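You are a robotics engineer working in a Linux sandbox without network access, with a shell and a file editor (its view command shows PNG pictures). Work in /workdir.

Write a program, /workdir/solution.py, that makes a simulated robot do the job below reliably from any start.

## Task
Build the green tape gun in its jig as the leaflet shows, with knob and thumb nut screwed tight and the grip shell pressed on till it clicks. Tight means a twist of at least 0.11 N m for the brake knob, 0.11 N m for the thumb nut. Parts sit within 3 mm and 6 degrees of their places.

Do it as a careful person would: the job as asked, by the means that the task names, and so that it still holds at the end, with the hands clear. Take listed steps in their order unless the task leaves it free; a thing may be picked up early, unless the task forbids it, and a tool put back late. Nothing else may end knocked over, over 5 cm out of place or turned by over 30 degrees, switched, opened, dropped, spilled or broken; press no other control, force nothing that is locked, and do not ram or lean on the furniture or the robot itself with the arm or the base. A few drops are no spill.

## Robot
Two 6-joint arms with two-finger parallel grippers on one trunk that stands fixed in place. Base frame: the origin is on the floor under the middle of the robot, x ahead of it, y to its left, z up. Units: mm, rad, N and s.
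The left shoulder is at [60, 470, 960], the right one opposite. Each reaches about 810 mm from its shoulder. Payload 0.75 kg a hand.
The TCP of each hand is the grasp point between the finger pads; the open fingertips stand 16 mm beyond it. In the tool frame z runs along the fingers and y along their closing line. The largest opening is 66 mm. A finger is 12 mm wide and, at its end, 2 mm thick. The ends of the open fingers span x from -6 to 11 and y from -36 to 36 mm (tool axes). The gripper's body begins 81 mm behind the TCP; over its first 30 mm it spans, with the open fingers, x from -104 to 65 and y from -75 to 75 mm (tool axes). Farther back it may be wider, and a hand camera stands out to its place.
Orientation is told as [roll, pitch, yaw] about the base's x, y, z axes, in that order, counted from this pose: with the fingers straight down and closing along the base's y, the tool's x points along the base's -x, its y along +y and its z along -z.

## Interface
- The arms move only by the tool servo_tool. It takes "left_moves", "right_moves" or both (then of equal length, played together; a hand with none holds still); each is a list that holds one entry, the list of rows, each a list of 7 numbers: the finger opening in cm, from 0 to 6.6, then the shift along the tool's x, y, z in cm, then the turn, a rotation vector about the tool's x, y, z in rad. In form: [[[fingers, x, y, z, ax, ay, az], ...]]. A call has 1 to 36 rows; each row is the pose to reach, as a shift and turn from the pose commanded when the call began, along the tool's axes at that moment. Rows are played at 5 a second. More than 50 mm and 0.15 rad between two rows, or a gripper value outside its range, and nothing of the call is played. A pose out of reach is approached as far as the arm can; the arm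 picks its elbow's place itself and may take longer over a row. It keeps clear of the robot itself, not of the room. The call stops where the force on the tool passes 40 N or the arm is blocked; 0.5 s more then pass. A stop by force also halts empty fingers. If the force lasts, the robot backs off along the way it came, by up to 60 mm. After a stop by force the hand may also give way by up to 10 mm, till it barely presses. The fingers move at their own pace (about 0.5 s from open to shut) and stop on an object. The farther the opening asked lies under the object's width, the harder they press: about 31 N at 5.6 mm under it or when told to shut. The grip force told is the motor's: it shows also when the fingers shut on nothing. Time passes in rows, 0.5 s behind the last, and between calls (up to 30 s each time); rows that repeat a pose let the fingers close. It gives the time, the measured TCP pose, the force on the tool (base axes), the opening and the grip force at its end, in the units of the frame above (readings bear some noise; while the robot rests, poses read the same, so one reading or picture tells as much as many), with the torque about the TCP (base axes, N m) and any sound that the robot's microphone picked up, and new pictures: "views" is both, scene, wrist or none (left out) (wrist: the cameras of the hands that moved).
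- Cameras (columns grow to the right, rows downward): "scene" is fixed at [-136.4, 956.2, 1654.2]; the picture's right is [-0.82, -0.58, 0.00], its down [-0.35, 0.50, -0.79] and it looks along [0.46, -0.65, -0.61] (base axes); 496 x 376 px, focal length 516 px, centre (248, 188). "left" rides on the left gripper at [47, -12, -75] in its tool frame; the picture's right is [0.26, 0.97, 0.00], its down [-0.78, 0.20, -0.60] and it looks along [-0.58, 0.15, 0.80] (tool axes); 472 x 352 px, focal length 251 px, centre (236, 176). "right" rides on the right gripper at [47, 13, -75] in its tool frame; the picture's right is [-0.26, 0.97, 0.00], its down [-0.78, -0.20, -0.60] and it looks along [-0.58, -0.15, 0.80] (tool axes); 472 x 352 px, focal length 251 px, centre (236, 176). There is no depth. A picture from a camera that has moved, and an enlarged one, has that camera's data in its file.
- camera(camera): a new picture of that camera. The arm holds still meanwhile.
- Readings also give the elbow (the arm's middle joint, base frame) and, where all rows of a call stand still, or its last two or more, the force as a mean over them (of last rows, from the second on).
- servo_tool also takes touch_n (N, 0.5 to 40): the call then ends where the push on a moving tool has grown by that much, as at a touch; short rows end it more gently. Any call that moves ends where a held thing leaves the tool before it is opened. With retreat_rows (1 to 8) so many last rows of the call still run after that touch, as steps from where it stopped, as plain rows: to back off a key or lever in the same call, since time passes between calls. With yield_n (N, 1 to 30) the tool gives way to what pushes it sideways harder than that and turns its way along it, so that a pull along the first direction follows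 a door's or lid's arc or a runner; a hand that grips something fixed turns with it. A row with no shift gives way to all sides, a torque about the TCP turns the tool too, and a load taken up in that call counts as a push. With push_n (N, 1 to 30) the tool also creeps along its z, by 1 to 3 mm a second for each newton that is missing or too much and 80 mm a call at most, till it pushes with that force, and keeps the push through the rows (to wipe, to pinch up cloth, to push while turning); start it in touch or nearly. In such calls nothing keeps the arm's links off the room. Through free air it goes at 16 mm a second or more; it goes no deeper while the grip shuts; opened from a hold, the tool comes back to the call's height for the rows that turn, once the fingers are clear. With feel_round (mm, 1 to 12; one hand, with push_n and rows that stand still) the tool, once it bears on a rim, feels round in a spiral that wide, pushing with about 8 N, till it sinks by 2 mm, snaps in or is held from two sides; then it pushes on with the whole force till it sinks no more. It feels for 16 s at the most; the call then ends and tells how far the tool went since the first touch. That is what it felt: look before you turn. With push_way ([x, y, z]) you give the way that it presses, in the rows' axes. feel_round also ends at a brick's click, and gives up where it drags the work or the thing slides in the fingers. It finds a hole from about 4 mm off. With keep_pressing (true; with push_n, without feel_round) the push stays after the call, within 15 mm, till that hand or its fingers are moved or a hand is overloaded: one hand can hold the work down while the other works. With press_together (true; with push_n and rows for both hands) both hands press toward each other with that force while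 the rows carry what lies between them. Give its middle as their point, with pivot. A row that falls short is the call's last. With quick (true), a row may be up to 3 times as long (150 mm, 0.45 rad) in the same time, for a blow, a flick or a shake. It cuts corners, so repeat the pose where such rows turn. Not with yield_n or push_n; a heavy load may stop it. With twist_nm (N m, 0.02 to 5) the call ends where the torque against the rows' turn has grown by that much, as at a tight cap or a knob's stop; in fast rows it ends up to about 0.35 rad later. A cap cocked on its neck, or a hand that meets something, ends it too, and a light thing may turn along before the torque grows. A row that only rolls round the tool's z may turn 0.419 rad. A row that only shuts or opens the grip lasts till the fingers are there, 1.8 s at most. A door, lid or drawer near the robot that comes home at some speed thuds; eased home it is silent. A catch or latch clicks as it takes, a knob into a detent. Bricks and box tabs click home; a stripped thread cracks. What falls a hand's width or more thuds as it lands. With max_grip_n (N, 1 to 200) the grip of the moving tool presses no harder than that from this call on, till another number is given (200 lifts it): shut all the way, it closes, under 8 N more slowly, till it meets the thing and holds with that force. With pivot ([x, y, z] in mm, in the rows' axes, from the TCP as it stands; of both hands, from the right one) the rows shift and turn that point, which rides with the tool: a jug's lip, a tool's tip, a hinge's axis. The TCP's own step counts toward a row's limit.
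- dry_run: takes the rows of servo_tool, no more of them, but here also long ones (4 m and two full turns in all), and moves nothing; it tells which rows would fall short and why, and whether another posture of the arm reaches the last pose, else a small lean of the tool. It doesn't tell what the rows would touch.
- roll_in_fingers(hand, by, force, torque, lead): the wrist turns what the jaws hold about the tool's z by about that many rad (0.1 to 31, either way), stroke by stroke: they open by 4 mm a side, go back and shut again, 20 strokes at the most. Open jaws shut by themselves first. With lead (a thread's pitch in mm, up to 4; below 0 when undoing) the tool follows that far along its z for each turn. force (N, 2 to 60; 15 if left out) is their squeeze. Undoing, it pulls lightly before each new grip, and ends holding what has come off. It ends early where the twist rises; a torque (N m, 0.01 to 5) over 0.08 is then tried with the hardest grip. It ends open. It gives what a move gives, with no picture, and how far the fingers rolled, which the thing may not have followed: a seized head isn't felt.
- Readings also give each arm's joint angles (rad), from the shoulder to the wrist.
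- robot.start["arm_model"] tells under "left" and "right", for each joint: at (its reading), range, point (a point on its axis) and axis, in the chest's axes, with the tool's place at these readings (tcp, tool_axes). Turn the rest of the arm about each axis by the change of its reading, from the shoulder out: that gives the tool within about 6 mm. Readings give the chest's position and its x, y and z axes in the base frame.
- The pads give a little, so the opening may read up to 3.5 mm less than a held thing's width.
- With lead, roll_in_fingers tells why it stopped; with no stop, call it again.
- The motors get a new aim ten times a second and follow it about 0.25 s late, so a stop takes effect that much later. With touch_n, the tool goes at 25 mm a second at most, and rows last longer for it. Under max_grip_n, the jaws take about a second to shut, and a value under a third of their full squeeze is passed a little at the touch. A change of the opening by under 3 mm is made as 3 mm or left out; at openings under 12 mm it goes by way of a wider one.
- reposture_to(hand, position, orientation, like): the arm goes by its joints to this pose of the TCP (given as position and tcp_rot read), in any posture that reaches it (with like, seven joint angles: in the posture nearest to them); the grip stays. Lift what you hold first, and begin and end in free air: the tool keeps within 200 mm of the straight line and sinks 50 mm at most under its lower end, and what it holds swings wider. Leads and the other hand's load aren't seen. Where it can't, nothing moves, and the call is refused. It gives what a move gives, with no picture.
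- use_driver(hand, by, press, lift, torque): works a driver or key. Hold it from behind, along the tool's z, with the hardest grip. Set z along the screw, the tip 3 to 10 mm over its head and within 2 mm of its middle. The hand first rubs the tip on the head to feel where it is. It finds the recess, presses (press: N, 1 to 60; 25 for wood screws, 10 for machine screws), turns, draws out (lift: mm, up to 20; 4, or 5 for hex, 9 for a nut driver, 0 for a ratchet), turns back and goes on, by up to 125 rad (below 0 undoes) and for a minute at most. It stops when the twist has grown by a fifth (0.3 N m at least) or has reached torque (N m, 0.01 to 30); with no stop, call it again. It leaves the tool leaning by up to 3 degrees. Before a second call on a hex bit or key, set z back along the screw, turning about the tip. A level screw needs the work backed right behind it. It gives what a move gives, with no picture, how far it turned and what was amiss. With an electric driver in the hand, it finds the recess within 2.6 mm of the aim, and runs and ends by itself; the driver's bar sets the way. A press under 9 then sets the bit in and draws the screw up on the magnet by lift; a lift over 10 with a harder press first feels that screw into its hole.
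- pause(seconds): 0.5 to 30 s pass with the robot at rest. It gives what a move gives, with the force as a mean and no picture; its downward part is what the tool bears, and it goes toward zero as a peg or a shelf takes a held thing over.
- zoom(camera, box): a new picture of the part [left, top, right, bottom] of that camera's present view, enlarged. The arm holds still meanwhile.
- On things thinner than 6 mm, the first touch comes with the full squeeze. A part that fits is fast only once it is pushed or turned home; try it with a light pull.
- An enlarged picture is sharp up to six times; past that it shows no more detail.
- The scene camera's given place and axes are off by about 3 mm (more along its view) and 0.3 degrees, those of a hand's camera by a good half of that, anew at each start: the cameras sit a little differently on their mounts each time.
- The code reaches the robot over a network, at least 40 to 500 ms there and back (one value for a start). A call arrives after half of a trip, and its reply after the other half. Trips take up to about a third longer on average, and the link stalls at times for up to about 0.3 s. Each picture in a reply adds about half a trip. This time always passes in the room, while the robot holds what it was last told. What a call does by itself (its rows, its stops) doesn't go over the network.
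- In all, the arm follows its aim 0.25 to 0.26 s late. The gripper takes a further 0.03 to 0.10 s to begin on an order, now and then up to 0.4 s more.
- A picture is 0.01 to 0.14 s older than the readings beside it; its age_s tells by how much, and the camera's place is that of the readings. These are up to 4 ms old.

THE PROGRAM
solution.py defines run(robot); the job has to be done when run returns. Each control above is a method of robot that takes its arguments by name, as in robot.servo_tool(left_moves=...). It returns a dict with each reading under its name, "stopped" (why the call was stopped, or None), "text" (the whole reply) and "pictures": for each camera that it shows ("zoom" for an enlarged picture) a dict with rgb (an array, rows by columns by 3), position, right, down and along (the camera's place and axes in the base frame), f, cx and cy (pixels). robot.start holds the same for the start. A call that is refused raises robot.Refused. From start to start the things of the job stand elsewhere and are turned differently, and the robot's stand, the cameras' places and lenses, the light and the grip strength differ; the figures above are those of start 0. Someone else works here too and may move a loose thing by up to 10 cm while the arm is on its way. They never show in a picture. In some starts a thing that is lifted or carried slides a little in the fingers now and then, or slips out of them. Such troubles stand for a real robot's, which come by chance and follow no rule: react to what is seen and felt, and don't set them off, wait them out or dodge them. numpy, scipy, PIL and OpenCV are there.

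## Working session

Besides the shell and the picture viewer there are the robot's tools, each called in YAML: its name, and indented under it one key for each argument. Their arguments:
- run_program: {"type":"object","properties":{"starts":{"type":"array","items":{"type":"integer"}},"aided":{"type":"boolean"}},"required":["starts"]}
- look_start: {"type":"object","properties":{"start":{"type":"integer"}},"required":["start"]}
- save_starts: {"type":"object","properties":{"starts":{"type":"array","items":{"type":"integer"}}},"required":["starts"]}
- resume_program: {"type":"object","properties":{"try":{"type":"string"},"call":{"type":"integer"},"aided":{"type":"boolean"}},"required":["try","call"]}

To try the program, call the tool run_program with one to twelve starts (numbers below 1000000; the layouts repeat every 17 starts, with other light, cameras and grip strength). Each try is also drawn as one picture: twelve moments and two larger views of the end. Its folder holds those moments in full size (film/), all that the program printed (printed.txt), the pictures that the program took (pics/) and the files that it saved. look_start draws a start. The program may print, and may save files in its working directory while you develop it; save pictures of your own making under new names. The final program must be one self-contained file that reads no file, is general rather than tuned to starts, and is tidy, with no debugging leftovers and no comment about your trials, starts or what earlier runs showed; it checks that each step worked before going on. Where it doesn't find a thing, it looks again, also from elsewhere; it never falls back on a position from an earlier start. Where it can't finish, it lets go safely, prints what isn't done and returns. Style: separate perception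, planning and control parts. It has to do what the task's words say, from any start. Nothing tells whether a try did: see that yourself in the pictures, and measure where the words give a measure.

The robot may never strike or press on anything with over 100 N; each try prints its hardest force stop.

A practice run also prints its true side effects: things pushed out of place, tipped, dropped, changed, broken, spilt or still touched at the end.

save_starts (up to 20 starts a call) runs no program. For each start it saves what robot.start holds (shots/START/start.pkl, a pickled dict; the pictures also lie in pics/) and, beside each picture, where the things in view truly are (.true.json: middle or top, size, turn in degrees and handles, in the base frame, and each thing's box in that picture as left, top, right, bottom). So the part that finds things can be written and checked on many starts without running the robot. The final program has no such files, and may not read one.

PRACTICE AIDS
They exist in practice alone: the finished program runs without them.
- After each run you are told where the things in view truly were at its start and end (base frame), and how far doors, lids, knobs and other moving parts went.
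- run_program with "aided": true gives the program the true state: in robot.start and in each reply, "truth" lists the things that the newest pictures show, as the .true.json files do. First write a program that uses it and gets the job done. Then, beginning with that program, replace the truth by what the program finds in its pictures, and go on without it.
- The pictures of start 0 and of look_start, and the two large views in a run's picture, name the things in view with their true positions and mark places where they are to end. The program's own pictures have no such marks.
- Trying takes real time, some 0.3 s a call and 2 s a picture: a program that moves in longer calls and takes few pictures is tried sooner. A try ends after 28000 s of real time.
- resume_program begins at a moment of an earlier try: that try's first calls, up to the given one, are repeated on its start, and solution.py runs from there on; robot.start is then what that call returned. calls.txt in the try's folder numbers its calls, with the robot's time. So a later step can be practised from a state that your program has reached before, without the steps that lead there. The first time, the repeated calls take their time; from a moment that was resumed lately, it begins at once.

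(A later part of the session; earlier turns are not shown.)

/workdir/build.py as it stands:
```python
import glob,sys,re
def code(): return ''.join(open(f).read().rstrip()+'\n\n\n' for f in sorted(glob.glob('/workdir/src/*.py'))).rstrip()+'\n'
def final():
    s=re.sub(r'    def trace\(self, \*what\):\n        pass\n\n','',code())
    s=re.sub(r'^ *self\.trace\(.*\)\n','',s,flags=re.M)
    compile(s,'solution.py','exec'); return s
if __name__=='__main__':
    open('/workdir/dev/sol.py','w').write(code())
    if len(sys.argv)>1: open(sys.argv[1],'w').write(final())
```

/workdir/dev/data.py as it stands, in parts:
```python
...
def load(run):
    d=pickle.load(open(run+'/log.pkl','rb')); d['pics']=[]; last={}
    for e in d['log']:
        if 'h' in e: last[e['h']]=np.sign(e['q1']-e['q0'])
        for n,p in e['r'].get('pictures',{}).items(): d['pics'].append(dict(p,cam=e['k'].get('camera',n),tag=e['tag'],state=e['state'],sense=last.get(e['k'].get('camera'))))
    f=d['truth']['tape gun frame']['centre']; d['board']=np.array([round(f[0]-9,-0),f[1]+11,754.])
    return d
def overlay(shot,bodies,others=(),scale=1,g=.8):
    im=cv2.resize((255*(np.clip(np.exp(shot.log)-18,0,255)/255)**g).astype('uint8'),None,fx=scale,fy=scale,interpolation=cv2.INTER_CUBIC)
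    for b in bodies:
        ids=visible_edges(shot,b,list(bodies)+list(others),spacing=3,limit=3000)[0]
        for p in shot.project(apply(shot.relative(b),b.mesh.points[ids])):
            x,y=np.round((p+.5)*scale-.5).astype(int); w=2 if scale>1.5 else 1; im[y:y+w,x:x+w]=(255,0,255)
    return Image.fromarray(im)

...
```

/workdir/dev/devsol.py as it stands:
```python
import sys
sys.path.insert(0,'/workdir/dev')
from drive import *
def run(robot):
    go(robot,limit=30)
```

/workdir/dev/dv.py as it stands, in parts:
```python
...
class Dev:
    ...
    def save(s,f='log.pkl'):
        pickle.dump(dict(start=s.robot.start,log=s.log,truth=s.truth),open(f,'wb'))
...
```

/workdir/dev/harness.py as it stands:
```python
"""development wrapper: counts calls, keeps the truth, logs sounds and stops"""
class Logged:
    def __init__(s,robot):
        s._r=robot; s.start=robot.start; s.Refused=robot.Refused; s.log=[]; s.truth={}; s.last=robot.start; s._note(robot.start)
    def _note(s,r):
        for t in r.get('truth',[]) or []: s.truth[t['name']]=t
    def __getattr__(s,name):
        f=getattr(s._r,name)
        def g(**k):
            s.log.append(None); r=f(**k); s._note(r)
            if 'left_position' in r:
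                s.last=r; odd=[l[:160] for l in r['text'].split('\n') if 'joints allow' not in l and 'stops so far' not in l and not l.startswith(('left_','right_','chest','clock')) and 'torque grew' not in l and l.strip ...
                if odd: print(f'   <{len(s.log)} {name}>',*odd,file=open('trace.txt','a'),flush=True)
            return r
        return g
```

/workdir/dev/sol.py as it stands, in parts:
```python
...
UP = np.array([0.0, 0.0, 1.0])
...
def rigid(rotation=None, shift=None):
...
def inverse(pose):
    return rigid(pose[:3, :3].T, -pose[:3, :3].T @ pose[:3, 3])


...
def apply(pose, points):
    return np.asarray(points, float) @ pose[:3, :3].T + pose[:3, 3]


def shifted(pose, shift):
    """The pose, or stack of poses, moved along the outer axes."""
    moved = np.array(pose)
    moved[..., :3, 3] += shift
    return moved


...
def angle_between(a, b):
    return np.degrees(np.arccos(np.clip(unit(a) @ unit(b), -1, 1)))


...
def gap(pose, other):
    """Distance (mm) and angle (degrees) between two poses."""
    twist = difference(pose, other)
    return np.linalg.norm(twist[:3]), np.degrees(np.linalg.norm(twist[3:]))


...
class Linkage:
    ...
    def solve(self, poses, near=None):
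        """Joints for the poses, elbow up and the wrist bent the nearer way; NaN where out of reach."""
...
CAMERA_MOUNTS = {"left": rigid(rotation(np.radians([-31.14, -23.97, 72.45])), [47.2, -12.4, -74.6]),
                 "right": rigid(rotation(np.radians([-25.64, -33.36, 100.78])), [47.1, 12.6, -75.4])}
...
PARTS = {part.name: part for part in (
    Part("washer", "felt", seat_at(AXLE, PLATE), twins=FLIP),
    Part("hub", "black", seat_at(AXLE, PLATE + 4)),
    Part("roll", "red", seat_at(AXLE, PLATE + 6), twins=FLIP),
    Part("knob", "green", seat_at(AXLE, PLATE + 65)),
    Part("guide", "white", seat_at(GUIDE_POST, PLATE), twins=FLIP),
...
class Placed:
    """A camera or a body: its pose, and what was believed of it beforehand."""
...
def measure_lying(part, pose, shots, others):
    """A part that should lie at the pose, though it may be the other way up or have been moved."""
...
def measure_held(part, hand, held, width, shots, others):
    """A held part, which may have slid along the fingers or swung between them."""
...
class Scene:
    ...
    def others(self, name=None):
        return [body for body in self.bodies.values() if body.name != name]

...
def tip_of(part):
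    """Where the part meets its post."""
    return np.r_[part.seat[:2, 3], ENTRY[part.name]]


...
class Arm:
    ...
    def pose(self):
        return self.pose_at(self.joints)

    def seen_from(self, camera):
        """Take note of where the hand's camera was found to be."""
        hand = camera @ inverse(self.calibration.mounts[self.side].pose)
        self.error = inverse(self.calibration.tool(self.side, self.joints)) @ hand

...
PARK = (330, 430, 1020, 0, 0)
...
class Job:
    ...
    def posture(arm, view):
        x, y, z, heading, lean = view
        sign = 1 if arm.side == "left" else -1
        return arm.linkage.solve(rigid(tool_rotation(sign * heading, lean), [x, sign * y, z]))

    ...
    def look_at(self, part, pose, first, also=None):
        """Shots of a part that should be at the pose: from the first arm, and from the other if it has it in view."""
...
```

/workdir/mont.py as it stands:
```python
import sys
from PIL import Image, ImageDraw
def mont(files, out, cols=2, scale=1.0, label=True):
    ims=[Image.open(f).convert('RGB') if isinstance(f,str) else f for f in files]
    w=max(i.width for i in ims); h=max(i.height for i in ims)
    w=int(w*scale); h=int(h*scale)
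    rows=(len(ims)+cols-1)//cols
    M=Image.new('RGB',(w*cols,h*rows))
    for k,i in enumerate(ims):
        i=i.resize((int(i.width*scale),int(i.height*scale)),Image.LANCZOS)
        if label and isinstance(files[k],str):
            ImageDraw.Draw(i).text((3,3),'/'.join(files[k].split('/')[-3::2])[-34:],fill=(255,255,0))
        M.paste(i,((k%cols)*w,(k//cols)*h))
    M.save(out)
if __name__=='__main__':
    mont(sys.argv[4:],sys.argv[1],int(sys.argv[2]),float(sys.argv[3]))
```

View /workdir/runs/041_start125/film.png

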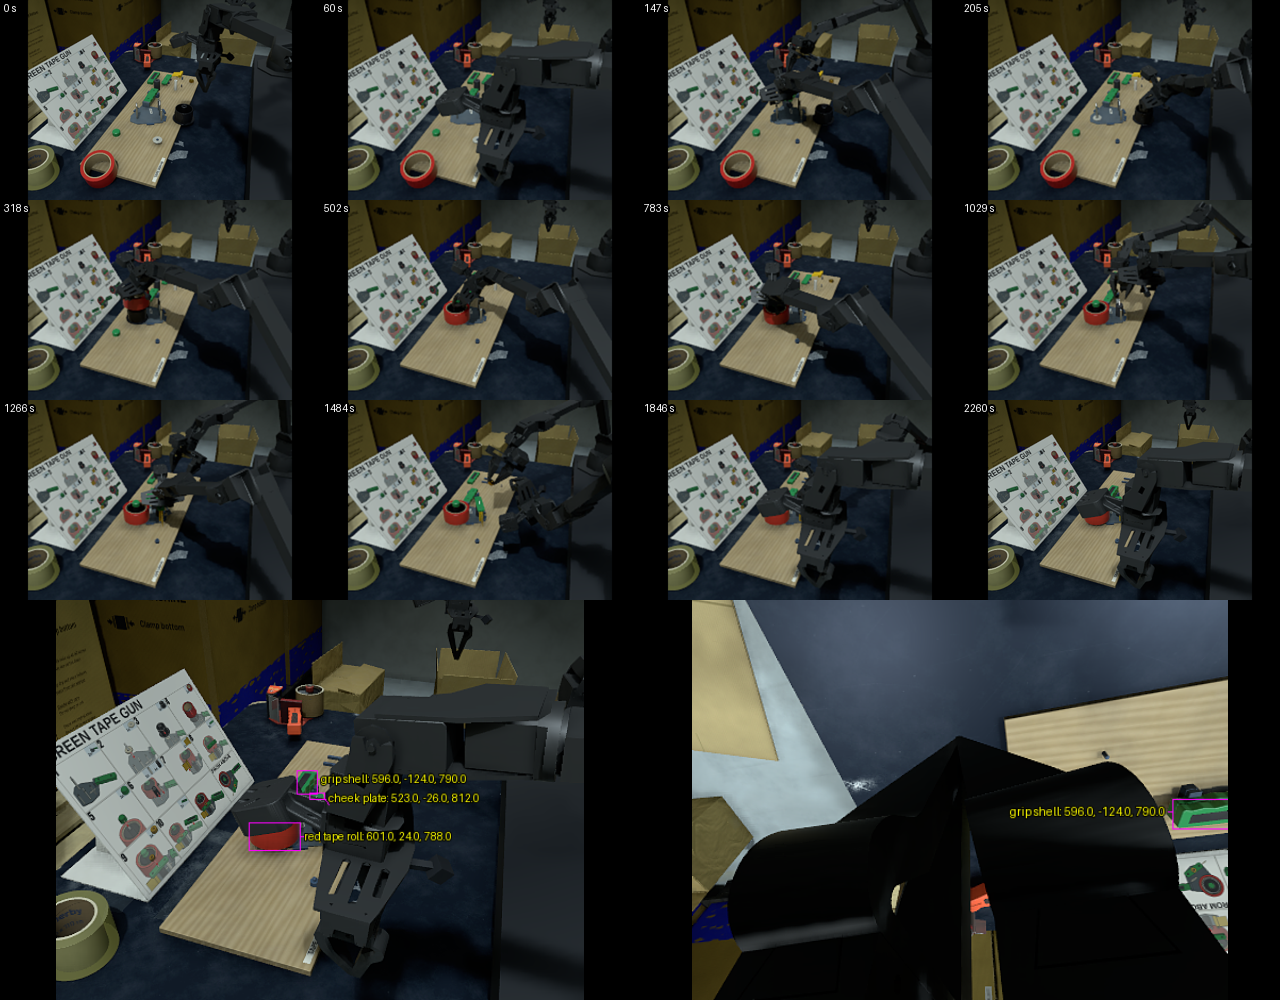

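```bash
cd /workdir/runs/041_start125 && ls | head -20 && ls pics | wc -l && awk 'NR>=490 && NR<=690' calls.txt | cut -c1-110 | awk '{printf "%s | ", $0; if (NR%2==0) print ""}' | cut -c1-200 | head -110
```

```text
calls.txt
film
film.png
pics
printed.txt
solution.py
548
490 1261.7 s zoom | 491 1262.9 s camera | 
492 1263.7 s zoom | 493 1266.5 s servo_tool | 
494 1268.2 s servo_tool | 495 1269.4 s servo_tool | 
496 1270.7 s servo_tool | 497 1273.4 s servo_tool | 
498 1275.2 s servo_tool | 499 1275.7 s camera | 
500 1276.5 s zoom | 501 1277.8 s camera | 
502 1278.4 s zoom | 503 1287.3 s servo_tool | 
504 1293.6 s servo_tool | 505 1294.1 s camera | 
506 1294.8 s zoom | 507 1297.3 s servo_tool | 
508 1299.3 s servo_tool | 509 1301.2 s servo_tool | 
510 1303.0 s servo_tool | 511 1305.0 s servo_tool | 
512 1306.8 s servo_tool | 513 1308.5 s servo_tool | 
514 1310.6 s servo_tool | 515 1311.8 s servo_tool | 
516 1314.0 s servo_tool | 517 1316.4 s servo_tool | 
518 1316.9 s camera | 519 1317.5 s zoom | 
520 1324.8 s servo_tool | 521 1325.4 s camera | 
522 1326.0 s zoom | 523 1326.8 s camera | 
524 1327.5 s zoom | 525 1335.7 s servo_tool | 
526 1342.3 s servo_tool | 527 1344.3 s servo_tool | 
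528 1351.4 s servo_tool | 529 1351.8 s camera | 
530 1352.5 s zoom | 531 1353.7 s camera | 
532 1354.4 s zoom | 533 1363.4 s servo_tool | 
534 1370.1 s servo_tool | 535 1372.2 s servo_tool | 
536 1372.7 s camera | 537 1373.4 s zoom | 
538 1374.6 s camera | 539 1375.3 s zoom | 
540 1379.0 s servo_tool | 541 1381.3 s servo_tool | 
542 1383.7 s servo_tool | 543 1386.1 s servo_tool | 
544 1386.6 s camera | 545 1387.2 s zoom | 
546 1388.3 s camera | 547 1389.0 s zoom | 
548 1397.9 s servo_tool | 549 1402.2 s servo_tool | 
550 1402.8 s camera | 551 1403.4 s zoom | 
552 1404.6 s camera | 553 1405.3 s zoom | 
554 1409.3 s servo_tool | 555 1411.6 s servo_tool | 
556 1414.0 s servo_tool | 557 1416.4 s servo_tool | 
558 1418.4 s servo_tool | 559 1419.0 s camera | 
560 1419.7 s zoom | 561 1420.6 s camera | 
562 1421.4 s zoom | 563 1425.5 s servo_tool | 
564 1442.6 s servo_tool | 565 1449.6 s servo_tool | 
566 1450.9 s servo_tool | 567 1457.5 s servo_tool | 
568 1460.3 s servo_tool | 569 1460.8 s camera | 
570 1461.5 s zoom | 571 1463.9 s servo_tool | 
572 1470.6 s servo_tool | 573 1473.3 s servo_tool | 
574 1474.6 s servo_tool | 575 1475.0 s camera | 
576 1475.8 s zoom | 577 1482.7 s servo_tool | 
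578 1483.3 s camera | 579 1484.0 s zoom | 
580 1484.8 s camera | 581 1485.6 s zoom | 
582 1503.1 s servo_tool | 583 1506.0 s servo_tool | 
584 1507.1 s servo_tool | 585 1514.0 s servo_tool | 
586 1516.0 s servo_tool | 587 1516.6 s camera | 
588 1517.3 s zoom | 589 1519.5 s servo_tool | 
590 1526.3 s servo_tool | 591 1528.5 s servo_tool | 
592 1529.7 s servo_tool | 593 1530.1 s camera | 
594 1530.8 s zoom | 595 1537.0 s servo_tool | 
596 1537.4 s camera | 597 1538.1 s zoom | 
598 1538.9 s camera | 599 1539.7 s zoom | 
600 1555.7 s servo_tool | 601 1559.3 s servo_tool | 
602 1560.6 s servo_tool | 603 1567.5 s servo_tool | 
604 1570.0 s servo_tool | 605 1570.5 s camera | 
606 1571.2 s zoom | 607 1573.6 s servo_tool | 
608 1580.4 s servo_tool | 609 1583.0 s servo_tool | 
610 1584.2 s servo_tool | 611 1584.7 s camera | 
612 1585.4 s zoom | 613 1592.2 s servo_tool | 
614 1592.7 s camera | 615 1593.5 s zoom | 
616 1594.3 s camera | 617 1595.0 s zoom | 
618 1611.3 s servo_tool | 619 1615.1 s servo_tool | 
620 1616.3 s servo_tool | 621 1623.2 s servo_tool | 
622 1625.5 s servo_tool | 623 1625.9 s camera | 
624 1626.6 s zoom | 625 1629.0 s servo_tool | 
626 1635.8 s servo_tool | 627 1638.3 s servo_tool | 
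628 1639.5 s servo_tool | 629 1639.9 s camera | 
630 1640.6 s zoom | 631 1646.0 s servo_tool | 
632 1646.5 s camera | 633 1647.1 s zoom | 
634 1647.9 s camera | 635 1648.6 s zoom | 
636 1664.8 s servo_tool | 637 1669.4 s servo_tool | 
638 1670.6 s servo_tool | 639 1677.7 s servo_tool | 
640 1679.7 s servo_tool | 641 1680.2 s camera | 
642 1681.0 s zoom | 643 1683.2 s servo_tool | 
644 1690.1 s servo_tool | 645 1692.3 s servo_tool | 
646 1693.5 s servo_tool | 647 1694.1 s camera | 
648 1694.8 s zoom | 649 1701.8 s servo_tool | 
650 1702.3 s camera | 651 1703.0 s zoom | 
652 1703.8 s camera | 653 1704.5 s zoom | 
654 1725.8 s servo_tool | 655 1732.5 s servo_tool | 
656 1735.1 s servo_tool | 657 1736.2 s servo_tool | 
658 1737.6 s servo_tool | 659 1740.2 s servo_tool | 
660 1740.7 s camera | 661 1741.3 s zoom | 
662 1747.7 s servo_tool | 663 1748.1 s camera | 
664 1748.8 s zoom | 665 1751.3 s servo_tool | 
666 1753.3 s servo_tool | 667 1754.5 s servo_tool | 
668 1756.3 s servo_tool | 669 1758.8 s servo_tool | 
670 1759.3 s camera | 671 1760.0 s zoom | 
672 1765.8 s servo_tool | 673 1767.8 s servo_tool | 
674 1775.0 s servo_tool | 675 1775.4 s camera | 
676 1776.2 s zoom | 677 1777.3 s camera | 
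678 1778.0 s zoom | 679 1782.0 s servo_tool | 
680 1784.3 s servo_tool | 681 1786.7 s servo_tool | 
682 1789.1 s servo_tool | 683 1789.6 s camera | 
684 1790.3 s zoom | 685 1791.3 s camera | 
686 1791.9 s zoom | 687 1795.6 s servo_tool | 
688 1797.9 s servo_tool | 689 1800.4 s servo_tool | 
690 1802.7 s servo_tool | 
```

```bash
cd /workdir/runs/041_start125 && ls pics | grep png | awk -F_ '$1>=500' | head -5; ls pics | grep png | tail -3; ls pics | grep png | wc -l; ls pics | grep png | sed -n '165,235p' | tr '\n' ' '
```

```text
500_right.png
501_zoom.png
514_right.png
518_left.png
519_zoom.png
875_zoom.png
876_left.png
877_zoom.png
274
576_right.png 577_zoom.png 578_left.png 579_zoom.png 585_right.png 586_zoom.png 587_left.png 588_zoom.png 592_right.png 593_zoom.png 594_left.png 595_zoom.png 600_right.png 601_zoom.png 602_left.png 603_zoom.png 606_right.png 607_zoom.png 608_left.png 609_zoom.png 616_right.png 617_zoom.png 618_left.png 619_zoom.png 626_left.png 627_zoom.png 632_right.png 633_zoom.png 635_right.png 636_zoom.png 638_left.png 639_zoom.png 645_left.png 646_zoom.png 651_right.png 652_zoom.png 654_right.png 655_zoom.png 656_left.png 657_zoom.png 664_left.png 665_zoom.png 670_right.png 671_zoom.png 673_right.png 674_zoom.png 675_left.png 676_zoom.png 682_left.png 683_zoom.png 688_right.png 689_zoom.png 691_right.png 692_zoom.png 693_left.png 694_zoom.png 701_left.png 702_zoom.png 707_right.png 708_zoom.png 710_right.png 711_zoom.png 712_left.png 713_zoom.png 720_right.png 721_zoom.png 723_right.png 724_zoom.png 731_right.png 732_zoom.png 736_right.png 
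```

```bash
cd /workdir/runs/041_start125/pics && python3 /workdir/mont.py /tmp/m.png 5 0.6 586_zoom.png 588_zoom.png 593_zoom.png 595_zoom.png 601_zoom.png 603_zoom.png 607_zoom.png 609_zoom.png 617_zoom.png 619_zoom.png 626_left.png 627_zoom.png 633_zoom.png 639_zoom.png 646_zoom.png 665_zoom.png 683_zoom.png 702_zoom.png 721_zoom.png 724_zoom.png
```

```text
(no output)
```

View /tmp/m.png

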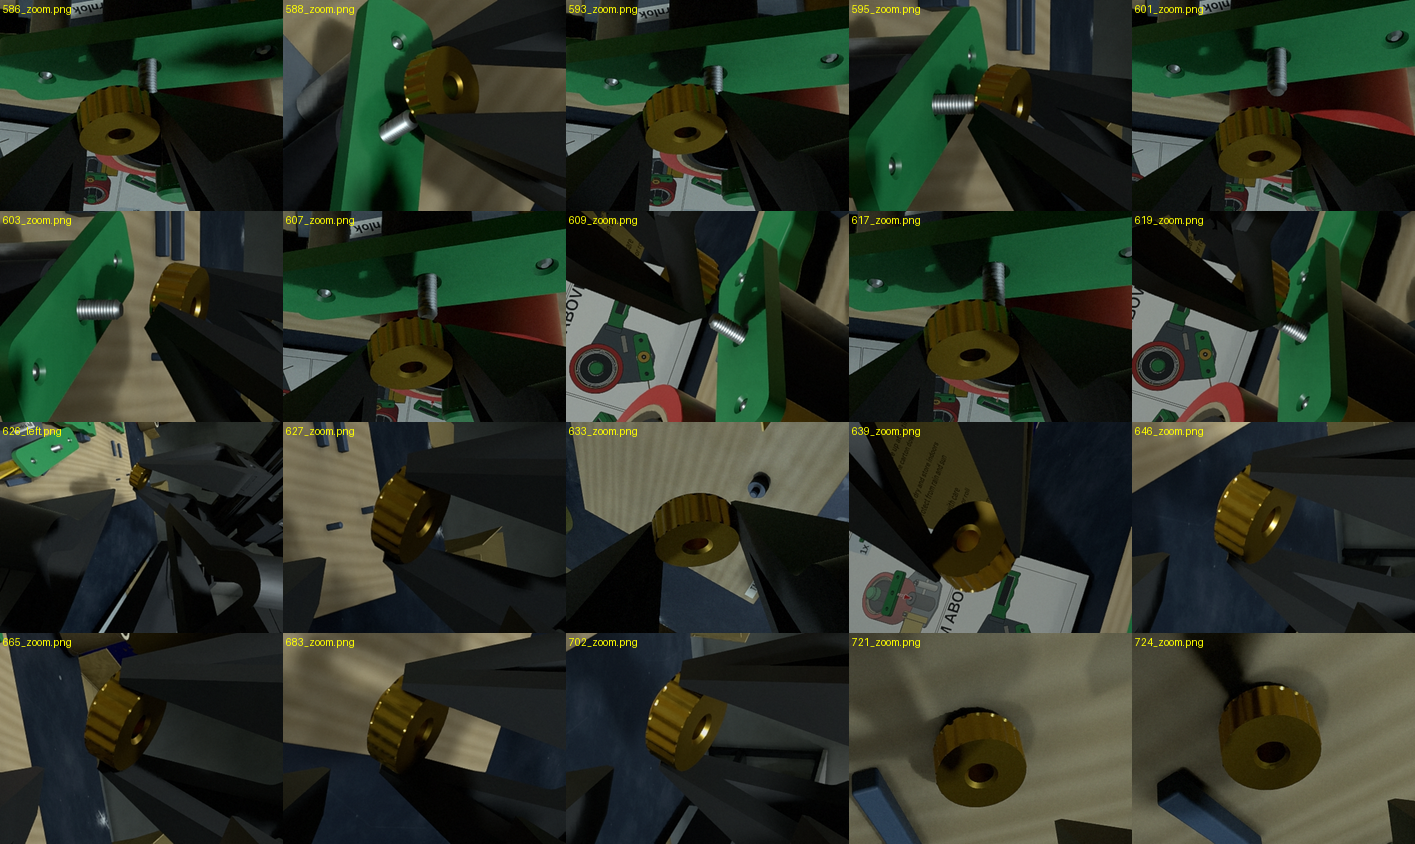

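```bash
cd /workdir && cat dev/drive.py && ls dev | tr '\n' ' '
```

```text
import sys,os,time,pickle,builtins
sys.path.insert(0,'/workdir/dev')
from data import *
from harness import Logged
import sol
np.set_printoptions(precision=1,suppress=True,linewidth=220)
OUT=open('trace.txt','a')
def log(*a): print(*a,file=OUT,flush=True)
def both(*a):
    import traceback
    e=sys.exc_info()[1]
    if e is not None and not isinstance(e,Setback): a=a+('BUG',traceback.format_exc()[-700:])
    print(*a,flush=True); log('!!',*a)
sol.print=both
class Dev(Job):
    count=0
    def truth(s,part):
        t=s.robot.truth.get(NAMES[part.name]); b=s.robot.truth.get('tape gun board')
        return None if t is None or b is None else (np.round(rot_z(-90-b['yaw'])@(np.array(t['centre'])-[*b['centre'][:2],754])).astype(int).tolist(),t['tilt'],int(t['yaw']))
    def trace(s,what,part,*a):
        head=f"[{len(s.robot.log)} {s.robot.last['clock']:.0f}s] {what} {part.name if part else ''}"
        if a and isinstance(a[0],list) and isinstance(a[0][0],Shot):
            shots,pose,support=a[:3]; Dev.count+=1; b=Placed(pose,None,part.mesh,part.name)
            for i,sh in enumerate(shots): overlay(sh,[b]+s.scene.fixed,s.scene.others(part.name)+sh.blockers,g=.7).save(f'v{Dev.count:03d}{"abcd"[i]}_{what}_{part.name}.jpg',quality=88)
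            arm=[x for x in s.arms.values() if x.part is part]
            pickle.dump(dict(name=part.name,what=what,pose=pose,truth=s.truth(part),hand=arm[0].pose if arm else None,shots=[dict(rgb=np.round(np.exp(sh.log)-18).astype('uint8'),f=sh.f,cx=sh.middle[0]+.5,cy=sh.middle[1]+.5,free=np.packbits(sh.free),wood=sh.wood,camera=sh.camera.pose,enlarged=sh.enlarged,blockers=[(b.pose,int(round(s.arms['left'].width)),int(round(s.arms['right'].width))) for b in sh.blockers]) for sh in shots],camera=shots[0].camera.pose,expected=shots[0].camera.expected,others={b.name:b.pose for b in s.scene.others(part.name)}),open(f'v{Dev.count:03d}.pkl','wb'))
            log(head,f'v{Dev.count} sup {support:.2f} sc {a[3]:.1f}',apply(pose,part.mesh.centre),f'tilt {angle_between(pose[:3,2],UP):.0f}',s.truth(part) or '',f'n{len(shots)}',
                  *( ['in',apply(arm[0].held,part.mesh.centre),'w',arm[0].width] if arm else []),*a[4:])
        else:
            log(head,*[(x*[1,1,1,57.3,57.3,57.3] if isinstance(x,np.ndarray) and x.shape==(6,) else round(float(x),1) if isinstance(x,float) else x[:70] if isinstance(x,str) else x) for x in a if x is not None])
    def checkpoint(s,name):
        r=s.robot; objs=[s,s.eyes,*s.arms.values()]
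        for o in objs: o.robot=None
        for a in s.arms.values(): a.reply={k:v for k,v in a.reply.items() if k!='pictures'}
        pickle.dump((s,r.truth,len(r.log),Dev.count),open(f'cp_{name}.pkl','wb'))
        for o in objs: o.robot=r
        log('== checkpoint',name,'call',len(r.log),f'cpu {time.process_time():.0f}',*[(t['centre'][:2],t['yaw']) for t in [r.truth.get('tape gun board')] if t])
    def fit(s,part):
        s.checkpoint(part.name)
        if s.only and part.name not in s.only: return True
        return super().fit(part)
    def step(s,part):
        s.steps=getattr(s,'steps',0)+1
        if s.steps>s.limit: raise KeyboardInterrupt
        return super().step(part)
def eye_trace(s,side,placed,camera):
    d=gap(camera.pose,camera.expected)
    if not placed or d[0]>4.5 or d[1]>1.3: log(f'[{len(s.robot.log)} {s.robot.last["clock"]:.0f}s]','unregistered' if not placed else 'far',side,np.array(d),camera.pose[:3,3])
Eyes.trace=eye_trace
def resume(robot,path):
    s,truth,n,Dev.count=pickle.load(open(path,'rb')); r=Logged(robot); r.truth={**truth,**r.truth}; r.log=[None]*n
    if 'clock' not in r.last: r.last=s.arms['left'].reply
    for o in [s,s.eyes,*s.arms.values()]: o.robot=r
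    for a in s.arms.values():
        a.clicked=False
        if a.part: a.part=PARTS[a.part.name]
    if not hasattr(s.scene,'solids'):
        s.scene.solids=frame_solids()
        for n in list(PARTS)[:list(PARTS).index(os.path.basename(path)[3:-4])]: s.scene.note_fitted(PARTS[n])
    return s
def go(robot,run=None,first='washer',only=None,limit=12):
    """the job, from a checkpoint if given"""
    job=resume(robot,f'/workdir/runs/{run}/cp_{first}.pkl') if run else Dev(Logged(robot))
    job.only,job.limit=only,limit; left=list(PARTS)[list(PARTS).index(first):]
    try:
        if not run: job.get_bearings()
        while left:
            job.steps=0
            if not job.fit(PARTS[left[0]]): break
            left.pop(0)
        job.stand_back()
    except KeyboardInterrupt: pass
    both('LEFT',left,f'calls {len(job.robot.log)} cpu {time.process_time():.0f}')
    return job
__pycache__ ba.py c1.py c2.py c3.py c4.py c5.py c6.py c7.py c8.py c9.py cams.pkl colours.pkl data.py devsol.py drive.py dumps.py dv.py e1.py e2.py e3.py e4.py ed.py final_v1.py g1.py g2.py g3.py harness.py k.py labels.pkl ld.py n1.py n2.py n3.py p1.py p2.py p3.py p4.py p5.py p6.py p7.py p8.py par.json pm.py q1.py q2.py q3.py q4.py q5.py r1.py raw.py replay.py s1.py sag.py sol.py src_bak1 src_bak2 src_bak3 src_bak4 src_bak5 src_bak6 src_bak7 src_bak8 src_bak9 survey.pkl sv.py sv2.py sv3.py sv4.py sv5.py sv6.py sv7.py t1.py t2.py t3.py t4.py t5.py t6.py t7.py t8.py trace.txt two.sh v1.py v2.py w1.py worlds.pkl x1.py x2.py 
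```

```bash
cd /workdir/runs/041_start125/pics && ls | grep png | sed -n '140,168p' | tr '\n' ' '; cat 586_zoom.json | cut -c1-600
```

```text
500_right.png 501_zoom.png 514_right.png 518_left.png 519_zoom.png 526_left.png 527_zoom.png 528_right.png 529_zoom.png 534_left.png 535_zoom.png 536_right.png 537_zoom.png 543_left.png 544_zoom.png 545_right.png 546_zoom.png 554_left.png 555_zoom.png 556_right.png 557_zoom.png 560_right.png 561_zoom.png 573_right.png 574_zoom.png 576_right.png 577_zoom.png 578_left.png 579_zoom.png {"position": [439.9, -57.4, 877.5], "right": [-0.2099, 0.9775, 0.0231], "down": [0.2896, 0.0396, 0.9563], "along": [0.9339, 0.2074, -0.2913], "f": 550.6, "cx": 193.2, "cy": 294.5, "age_s": 0.023}
```

```bash
cd /workdir && python3 build.py && cp dev/devsol.py solution.py && cat odd.py | head -30
```

```text
#!/usr/bin/env python3
"""anomalies in the traces of a run: odd.py 022 [level]"""
import sys,glob,re,numpy as np
lvl=float(sys.argv[2]) if len(sys.argv)>2 else 1
num=lambda s:[float(x) for x in re.findall(r'-?\d+\.?\d*',s)]
for f in sorted(glob.glob(f'/workdir/runs/{sys.argv[1]}*/trace.txt')):
    print('#####',f.split('/')[-2]); times=[]; t=0
    for l in open(f):
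        l=re.sub(r'\s+',' ',l.strip()).replace('[ ','[').replace('tilt','t'); show=False
        m=re.match(r'\[(\d+) (\d+)s\] (.*)',l)
        if l.startswith('=='): times.append(f"{l.split()[2][:3]}{t}/{l.split()[4]}"); continue
        if not m: show='heard: snap' not in l; l=l[:120]
        else:
            t=int(m[2]); b=m[3]
            v=re.match(r'\w+ \w+ v\d+ sup (\S+) sc (\S+) \[(.*?)\] t (\d+) (\(\[(.*?)\], (-?\d+))?',b)
            if v:
                show=float(v[1])<0.66-0.06*lvl
                if v[6]: show|=np.linalg.norm(np.subtract(num(v[3]),num(v[6])))>1.6+1.2*lvl
            elif b.startswith('at grasp'): show=np.linalg.norm(num(b.split('[')[1]))>2+lvl
            elif b.startswith('shut'): w=num(b); show=abs(w[0]-w[1])>2
            elif b.startswith('move'): show=not b.endswith('seat')
            elif b.startswith('lower'): show=num(b)[0]>=9
            elif b.startswith('unregistered'): show=True
        if show: print(l[:135])
    print(' '.join(times),t)
```

run_program:
  starts: [125,126]
  aided: false

```text
start 125: the program ran to its end; ended at 1841 s after 672 calls; force stops 0; side effects: none; picture: runs/042_start125/film.png
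truly, at the start (base frame, mm): felt washer middle [480.0, 125.0, 765.0], turned -90.0 degrees; tape hub middle [426.0, -38.0, 784.0], turned -90.0 degrees; red tape roll middle [602.0, 311.0, 776.0], turned -77.0 degrees; rubber roller middle [600.0, -213.0, 780.0], turned 35.0 degrees; guide roller middle [516.0, -240.0, 780.0], turned 79.0 degrees; tape wiper middle [547.0, -387.0, 759.0], turned 180.0 degrees; cheek plate middle [580.0, -305.0, 765.0], turned -90.0 degrees; brake knob middle [638.0, 133.0, 762.0], turned 88.0 degrees; thumb nut middle [460.0, -336.0, 760.0], turned 136.0 degrees; grip shell middle [650.0, -305.0, 761.0], turned -90.0 degrees; tape gun board middle [555.0, -50.0, 757.0], turned -90.0 degrees; tape gun frame middle [564.0, -61.0, 793.0], turned -90.0 degrees
truly, at the end (base frame, mm): tape hub middle [600.0, 25.0, 791.0], turned -100.0 degrees; red tape roll middle [600.0, 25.0, 788.0], turned -152.0 degrees; rubber roller middle [523.0, -25.0, 783.0], turned 86.0 degrees; guide roller middle [539.0, -56.0, 783.0], turned 161.0 degrees; tape wiper middle [498.0, 22.0, 783.0], turned -62.0 degrees; cheek plate middle [523.0, -25.0, 812.0], turned -62.0 degrees; brake knob middle [600.0, 25.0, 830.0], turned 97.0 degrees; thumb nut middle [522.0, -25.0, 822.0], turned 78.0 degrees; grip shell middle [597.0, -123.0, 790.0], turned -90.0 degrees
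truly, parts that move: first clear tape length turns from 0 (shut) to 140 (open) degrees: -0 at the start, -0 to -0 on the way, -0 at the end; orange gun brake knob turns from 0 (shut) to 180 (open) degrees: 0 at the start, 0 to 0 on the way, 0 at the end; orange gun hub turns from 0 (shut) to 360 (open) degrees: -0 at the start, -0 to -0 on the way, -0 at the end; orange gun tape guide turns from 0 (shut) to 38 (open) degrees: -0.2 at the start, -0.2 to -0.2 on the way, -0.2 at the end; orange gun roller turns from 0 (shut) to 360 (open) degrees: -0 at the start, -0 to -0 on the way, -0 at the end; second clear tape length turns from 0 (shut) to 140 (open) degrees: 0 at the start, 0 to 0 on the way, 0 at the end; third clear tape length turns from 0 (shut) to 140 (open) degrees: 0 at the start, 0 to 0 on the way, 0 at the end
LEFT [] calls 672 cpu 182

start 126: the program ran to its end; ended at 1783 s after 767 calls; force stops 0; side effects: none; picture: runs/042_start126/film.png
truly, at the start (base frame, mm): felt washer middle [480.0, 125.0, 765.0], turned -90.0 degrees; tape hub middle [377.0, 90.0, 777.0], turned 84.0 degrees; red tape roll middle [608.0, 283.0, 778.0], turned -109.0 degrees; rubber roller middle [495.0, -210.0, 780.0], turned -90.0 degrees; guide roller middle [501.0, -260.0, 780.0], turned 93.0 degrees; tape wiper middle [533.0, -401.0, 757.0], turned 77.0 degrees; cheek plate middle [580.0, -305.0, 765.0], turned -90.0 degrees; brake knob middle [662.0, 102.0, 762.0], turned 157.0 degrees; thumb nut middle [380.0, -163.0, 746.0], turned -114.0 degrees; grip shell middle [635.0, -419.0, 757.0], turned -1.0 degrees; tape gun frame middle [564.0, -61.0, 793.0], turned -90.0 degrees; tape gun board middle [555.0, -50.0, 757.0], turned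 -90.0 degrees
truly, at the end (base frame, mm): tape hub middle [601.0, 25.0, 791.0], turned -175.0 degrees; red tape roll middle [601.0, 25.0, 788.0], turned -179.0 degrees; rubber roller middle [523.0, -25.0, 783.0], turned -43.0 degrees; guide roller middle [540.0, -56.0, 783.0], turned 33.0 degrees; tape wiper middle [498.0, 22.0, 783.0], turned -63.0 degrees; cheek plate middle [523.0, -25.0, 812.0], turned -61.0 degrees; brake knob middle [600.0, 25.0, 830.0], turned 169.0 degrees; thumb nut middle [523.0, -25.0, 822.0], turned 171.0 degrees; grip shell middle [597.0, -123.0, 790.0], turned -90.0 degrees
truly, parts that move: orange gun brake knob turns from 0 (shut) to 180 (open) degrees: 0 at the start, 0 to 0 on the way, 0 at the end; orange gun hub turns from 0 (shut) to 360 (open) degrees: -0 at the start, -0 to -0 on the way, -0 at the end; orange gun tape guide turns from 0 (shut) to 38 (open) degrees: -0.2 at the start, -0.2 to -0.2 on the way, -0.2 at the end; orange gun roller turns from 0 (shut) to 360 (open) degrees: -0 at the start, -0 to -0 on the way, -0 at the end
nut: slipped out of the fingers
shell: the other hand could not take it over
LEFT [] calls 767 cpu 197
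```

```bash
cd /workdir && cp dev/final_v1.py solution.py && ./odd.py 042 1 | grep -v unregistered; grep " nut " runs/042_start125/trace.txt | grep -v turned | cut -c1-150 | head -30; cat dev/dumps.py
```

```text
##### 042_start125
[153 370s] at grasp knob left [-1.1 -0.5 -1.2] 2.5 0.4
[385 1050s] at grasp wiper right [-1.4 -0.8 -0.5] 2.7 1.3
[390 1056s] move wiper right hand over
[449 1194s] at grasp cheek right [-3.9 0.6 -3. ] 1.6 0.0
[453 1200s] move cheek right hand over
[628 1751s] at grasp shell right [-0.5 0.2 -0.2] 6.5 0
[649 1786s] held shell v62 sup 0.54 sc 3.9 [42.5 -72.6 37.7] t 2 n3 in [23.2 -0.2 21.2] w 32.5
!! LEFT [] calls 672 cpu 182
was60/28 hub174/73 rol264/112 kno348/147 gui834/286 rub938/336 wip1022/379 che1152/435 nut1272/494 she1675/606 1830
##### 042_start126
[165 322s] at grasp knob left [-1. -0.1 -0.8] 3.2 0.4
[391 895s] move wiper right hand over
[446 996s] at grasp cheek right [-1.9 0.1 -3.1] 1.5 0.0
[450 1000s] move cheek right hand over
<512 servo_tool> stopped in row 6 (right hand): the held thing left the tool; the commanded pose is now the measured one
!! nut: slipped out of the fingers
[552 1187s] at grasp nut right [3.3 1.1 1.6] 1.7 0.3
[656 1549s] at grasp shell right [-1.5 -1.1 -0.1] 2.9 1.3
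[660 1553s] move shell right hand over
[678 1598s] move shell left hand over
[683 1607s] at grasp shell right [-18.9 80.6 -33. ]
!! shell: the other hand could not take it over
[688 1615s] move shell left hand over
[705 1655s] move shell right set down
!! LEFT [] calls 767 cpu 197
was49/28 hub146/74 rol222/115 kno294/155 gui714/287 rub795/335 wip866/379 che960/432 nut1070/498 she1529/650 1774
[28 60s] found nut [ -95.2 -287.     4.5]
== checkpoint nut call 494 cpu 138
[498 1289s] seen nut v48 sup 0.80 sc 8.3 [ -95.2 -285.1    5.4] tilt 0  n2
[501 1297s] at grasp nut right [-0.5  0.3  1.2] 1.8 0.5
[503 1300s] shut nut 22.8 24
[506 1302s] held nut v49 sup 0.74 sc 4.6 [ -93.6 -282.8   45.1] tilt 1  n2 in [ 3.9  1.  15.9] w 22.8
[506 1302s] move nut right seat
[514 1323s] held nut v50 sup 0.67 sc 3.8 [-36.3  24.   81.8] tilt 1  n4 in [ 2.2 -0.4 17.4] w 22.8
[514 1323s] line up nut [3.6 1.4 3.6] 1.1
[520 1332s] held nut v51 sup 0.72 sc 4.3 [-32.5  25.   86.5] tilt 0  n4 in [ 3.  -0.1 15.6] w 22.8
[520 1332s] line up nut [-0.4  0.3 -1.1] 0.3
[523 1343s] lower nut 0 [0.  0.  1.1]
[527 1343s] held nut v52 sup 0.68 sc 4.1 [-32.8  25.7  74.8] tilt 0  n4 in [ 3.4 -0.1 15. ] w 22.8
[535 1354s] seen nut v53 sup 0.69 sc 6.7 [-32.2  25.4  74.3] tilt 1  n4
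[542 1377s] stroke nut [0.4 0.2 1.1] 0 0.0
[546 1394s] stroke nut [ 0.1 -0.5  1.7] 0 104.6
[548 1405s] stroke nut [ 0.3 -1.   0.5] 0 210.0
[550 1419s] stroke nut [0.1 0.3 0.3] 0 315.3
[552 1431s] stroke nut [ 0.4 -0.8  0.2] 0 421.0
[554 1443s] stroke nut [ 0.5 -1.5  0.1] 0 526.1
[556 1455s] stroke nut [ 0.7 -0.9 -0.4] 0 631.4
[558 1467s] stroke nut [ 0.3 -0.5  0.5] 0 737.0
[560 1480s] stroke nut [ 0.5 -0.3 -0.1] 0 842.2
[562 1492s] stroke nut [ 0.6 -0.4 -0.2] 0 947.3
[564 1504s] stroke nut [-0.3 -0.6  0.6] 0 1052.6
[566 1517s] stroke nut [-0.1  0.   0.2] 0 1158.1
[568 1530s] stroke nut [ 1.  -0.6  0.2] 0 1263.2
[570 1543s] stroke nut [ 0.2 -0.4 -0. ] 0 1368.6
[572 1555s] stroke nut [ 0.9  0.  -0. ] 0 1473.8
[574 1568s] stroke nut [ 0.1 -0.5  0.3] 0 1579.1
from data import *
def load_dump(f):
    d=pickle.load(open(f,'rb')); part=PARTS[d['name']]; S=Scene(); S.frame.pose=d['others']['frame']; S.frame.expected=np.eye(4)
    for n,p in d['others'].items():
        if n in PARTS: S.put(PARTS[n],p)
    shots=[]
    for e in d['shots']:
        if not e['enlarged']: cam=Placed(e['camera'])
        s=Shot(e,cam); s.enlarged=e['enlarged']; s.wood=e['wood']; s.free=np.unpackbits(e['free'])[:s.width*s.height].reshape(s.height,s.width)
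        s.blockers=[Placed(p,None,hand_mesh(min(a,b) if len(shots)>0 and not(len(shots)==1 and s.enlarged) else max(a,b)),'hand') for p,a,b in e['blockers']]
        shots.append(s)
    return d,part,S,shots
def by_camera(shots):
    out=[]
    for s in shots:
        if s.enlarged: out[-1].append(s)
        else: out.append([s])
    return out
```

```bash
cd /workdir/runs/041_start125/pics && python3 /workdir/mont.py /tmp/m.png 4 0.75 560_right.png 561_zoom.png 573_right.png 574_zoom.png 576_right.png 577_zoom.png 578_left.png 579_zoom.png 585_right.png 586_zoom.png 587_left.png 588_zoom.png; cat /workdir/dev/data.py | head -70
```

```text
from sol import *
import pickle,glob,time,sys
from PIL import Image
sys.path.insert(0,'/workdir')
from mont import mont
np.set_printoptions(precision=1,suppress=True,linewidth=200)
NAMES={'washer':'felt washer','hub':'tape hub','roll':'red tape roll','knob':'brake knob','guide':'guide roller','rubber':'rubber roller','wiper':'tape wiper','cheek':'cheek plate','nut':'thumb nut','shell':'grip shell'}
RUNS=sorted(glob.glob('/workdir/runs/00[89]*'))
def reading(L,st,h): return L.solve(rigid(Rotation.from_euler('xyz',st[h+'_tcp_rot']).as_matrix()@TOOL_DOWN,st[h+'_position']))
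def load(run):
    d=pickle.load(open(run+'/log.pkl','rb')); d['pics']=[]; last={}
    for e in d['log']:
        if 'h' in e: last[e['h']]=np.sign(e['q1']-e['q0'])
        for n,p in e['r'].get('pictures',{}).items(): d['pics'].append(dict(p,cam=e['k'].get('camera',n),tag=e['tag'],state=e['state'],sense=last.get(e['k'].get('camera'))))
    f=d['truth']['tape gun frame']['centre']; d['board']=np.array([round(f[0]-9,-0),f[1]+11,754.])
    return d
def overlay(shot,bodies,others=(),scale=1,g=.8):
    im=cv2.resize((255*(np.clip(np.exp(shot.log)-18,0,255)/255)**g).astype('uint8'),None,fx=scale,fy=scale,interpolation=cv2.INTER_CUBIC)
    for b in bodies:
        ids=visible_edges(shot,b,list(bodies)+list(others),spacing=3,limit=3000)[0]
        for p in shot.project(apply(shot.relative(b),b.mesh.points[ids])):
            x,y=np.round((p+.5)*scale-.5).astype(int); w=2 if scale>1.5 else 1; im[y:y+w,x:x+w]=(255,0,255)
    return Image.fromarray(im)

def pose_error(part,a,b):
    out=[]
    for t in part.twins:
        c=b@t; d=np.linalg.norm(apply(a,part.mesh.centre)-apply(c,part.mesh.centre))
        out.append((angle_between(a[:3,2],c[:3,2]) if part.round else gap(a,c)[1],d))
    return min(out)[::-1]
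def shots(P):
    S=[]
    for p in P:
        s=Shot(p,Placed(p['pose'])); s.cover([x.moved(inverse(p['mount'])) for x in finger_solids(p['state'][p['cam']+'_grip_width'])]); S.append(s)
    for h in SIDES:
        w=np.median([t for t in (s.wood_tint() for s,p in zip(S,P) if p['cam']==h) if t is not None],0)
        for s,p in zip(S,P):
            if p['cam']==h: s.wood=w
    return S
FRAME_MESH=Mesh(frame_solids())
```

View /tmp/m.png

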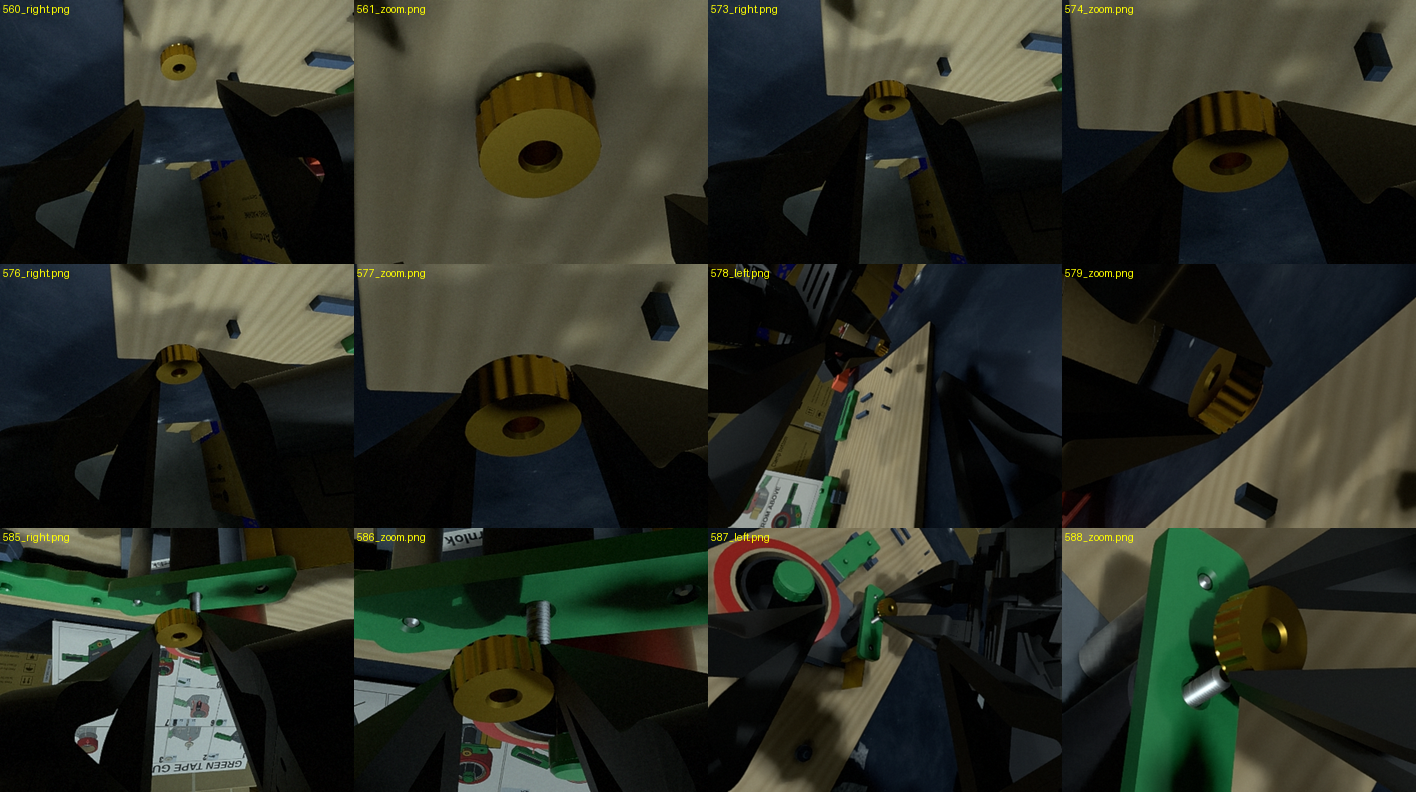

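```bash
cd /workdir/dev && cat > y1.py <<'E'
import os; os.chdir('/tmp')
from drive import *
import json,drive
D='/workdir/runs/041_start125/pics/'
def pic(n):
    f=glob.glob(D+f'{n}_*.png')[0]; j=json.load(open(f[:-3]+'json')); j['rgb']=np.array(Image.open(f).convert('RGB')); return j
class Fake:
    def __init__(s): s.q=[]; s.log=[]; s.last={'clock':0}; s.truth={}
    def camera(s,camera): return {'pictures':{camera:pic(s.q.pop(0))}}
    def zoom(s,camera,box): return {'pictures':{'zoom':pic(s.q.pop(0))}}
def setup(cp='/workdir/runs/042_start125/cp_nut.pkl'):
    s=pickle.load(open(cp,'rb'))[0]; r=Fake()
    for o in [s,s.eyes,*s.arms.values()]: o.robot=r
    return s,r
def place(s,side,n,width):
    p=pic(n); cam=rigid(np.array([p['right'],p['down'],p['along']]).T,p['position']); u,_,v=np.linalg.svd(cam[:3,:3]); cam[:3,:3]=u@v
    a=s.arms[side]; a.joints=a.goal=a.linkage.solve(cam@inverse(CAMERA_MOUNTS[side])); a.width=width; a.error=np.eye(4)
if __name__=='__main__':
    s,r=setup(); nut=PARTS['nut']; R=s.arms['right']; s.trace=lambda *a:None
    place(s,'right',560,42); place(s,'left',578,66); s.arms['left'].joints=s.posture(s.arms['left'],PARK)
    r.q=[560,561]; pose=s.scene.bodies['nut'].pose
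    sh=s.look_at(nut,pose,R); m=measure_lying(nut,pose,sh,s.scene.others('nut')); print('lying',m.support,m.score,m.pose[:3,3],m.pose[:3,2])
    del s.scene.bodies['nut']
    place(s,'right',573,22.8); held=inverse(R.pose)@shifted(m.pose,UP*40); print(apply(held,nut.mesh.centre))
    held=shifted(held,np.array([3.9,0,15.9])-apply(held,nut.mesh.centre)); ims=[]
    for ns in [(573,),(576,578),(585,587),(592,594),(600,602),(606,608),(616,618),(632,),(635,638),(651,),(654,656)]:
        place(s,'right',ns[0],22.8)
        if len(ns)>1: place(s,'left',ns[1],66)
        else: s.arms['left'].joints=s.posture(s.arms['left'],PARK)
        r.q=[k for n in ns for k in (n,n+1)]
        sh=s.look_at(nut,R.pose@held,R,tip_of(nut) if 580<ns[0]<620 else None)
        m=measure_held(nut,R.pose,held,22.8,sh,s.scene.others('nut')); R.seen_from(m.eye); h=inverse(R.pose)@m.pose
        print(ns,len(sh),f'sup {m.support:.2f} sc {m.score:.1f}',apply(m.pose,nut.mesh.centre),f'tilt {angle_between(m.pose[:3,2],UP):.0f}','in',apply(h,nut.mesh.centre),f'{angle_between(h[:3,2],held[:3,2]):.0f}','err',np.array(gap(R.error,np.eye(4))))
        b=Placed(m.pose,None,nut.mesh,'nut')
        for x in sh:
            if x.enlarged: f=f'/tmp/y{len(ims):02d}_{ns[0]}.png'; overlay(x,[b]+s.scene.fixed,x.blockers,g=.55).save(f); ims.append(f)
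    os.system('python3 /workdir/mont.py /tmp/m.png 5 0.65 '+' '.join(ims[:20]))
E
python3 y1.py
```

```text
lying 0.7911809341118707 8.364301749887776 [ -94.8 -286.9   -0.9] [ 0. -0.  1.]
[ 4.8  2.  13.9]
(573,) 2 sup 0.77 sc 4.7 [ -96.9 -289.3   45.8] tilt 0 in [ 3.5 -0.3 15.1] 0 err [1.2 0.2]
(576, 578) 4 sup 0.74 sc 4.5 [ -95.9 -287.6   48.5] tilt 1 in [ 3.6 -0.2 14.7] 0 err [1.8 0.4]
(585, 587) 4 sup 0.69 sc 4.9 [-31.1  16.7  81.2] tilt 11 in [ 3.9  0.1 14.3] 1 err [1.2 0.2]
(592, 594) 4 sup 0.67 sc 4.1 [-31.7  16.6  78.9] tilt 11 in [ 4.   0.1 14. ] 1 err [1.  0.2]
(600, 602) 4 sup 0.70 sc 4.2 [-30.3  20.4  90.5] tilt 11 in [ 4.2  0.1 13.8] 1 err [0.9 0.3]
(606, 608) 4 sup 0.48 sc 2.8 [-30.3  20.7  85.9] tilt 11 in [ 3.6 -0.1 14.9] 1 err [0.5 0.2]
(616, 618) 4 sup 0.59 sc 2.8 [-28.2  20.5  81. ] tilt 12 in [ 3.6 -0.1 14.9] 1 err [0.7 0.2]
(632,) 2 sup 0.72 sc 5.3 [-82.7  49.7 175.2] tilt 37 in [ 3.3 -0.3 15.7] 0 err [2.  0.1]
(635, 638) 4 sup 0.49 sc 3.6 [-82.2  48.9 176. ] tilt 37 in [ 3.4 -0.3 15.5] 0 err [1.8 0.1]
(651,) 2 sup 0.76 sc 5.4 [-80.5  52.2 177.5] tilt 29 in [ 3.4 -0.4 15.4] 1 err [1.2 0.3]
(654, 656) 4 sup 0.71 sc 6.0 [-80.5  50.4 178.3] tilt 29 in [ 3.7 -0.3 14.8] 1 err [2.1 0.1]
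```

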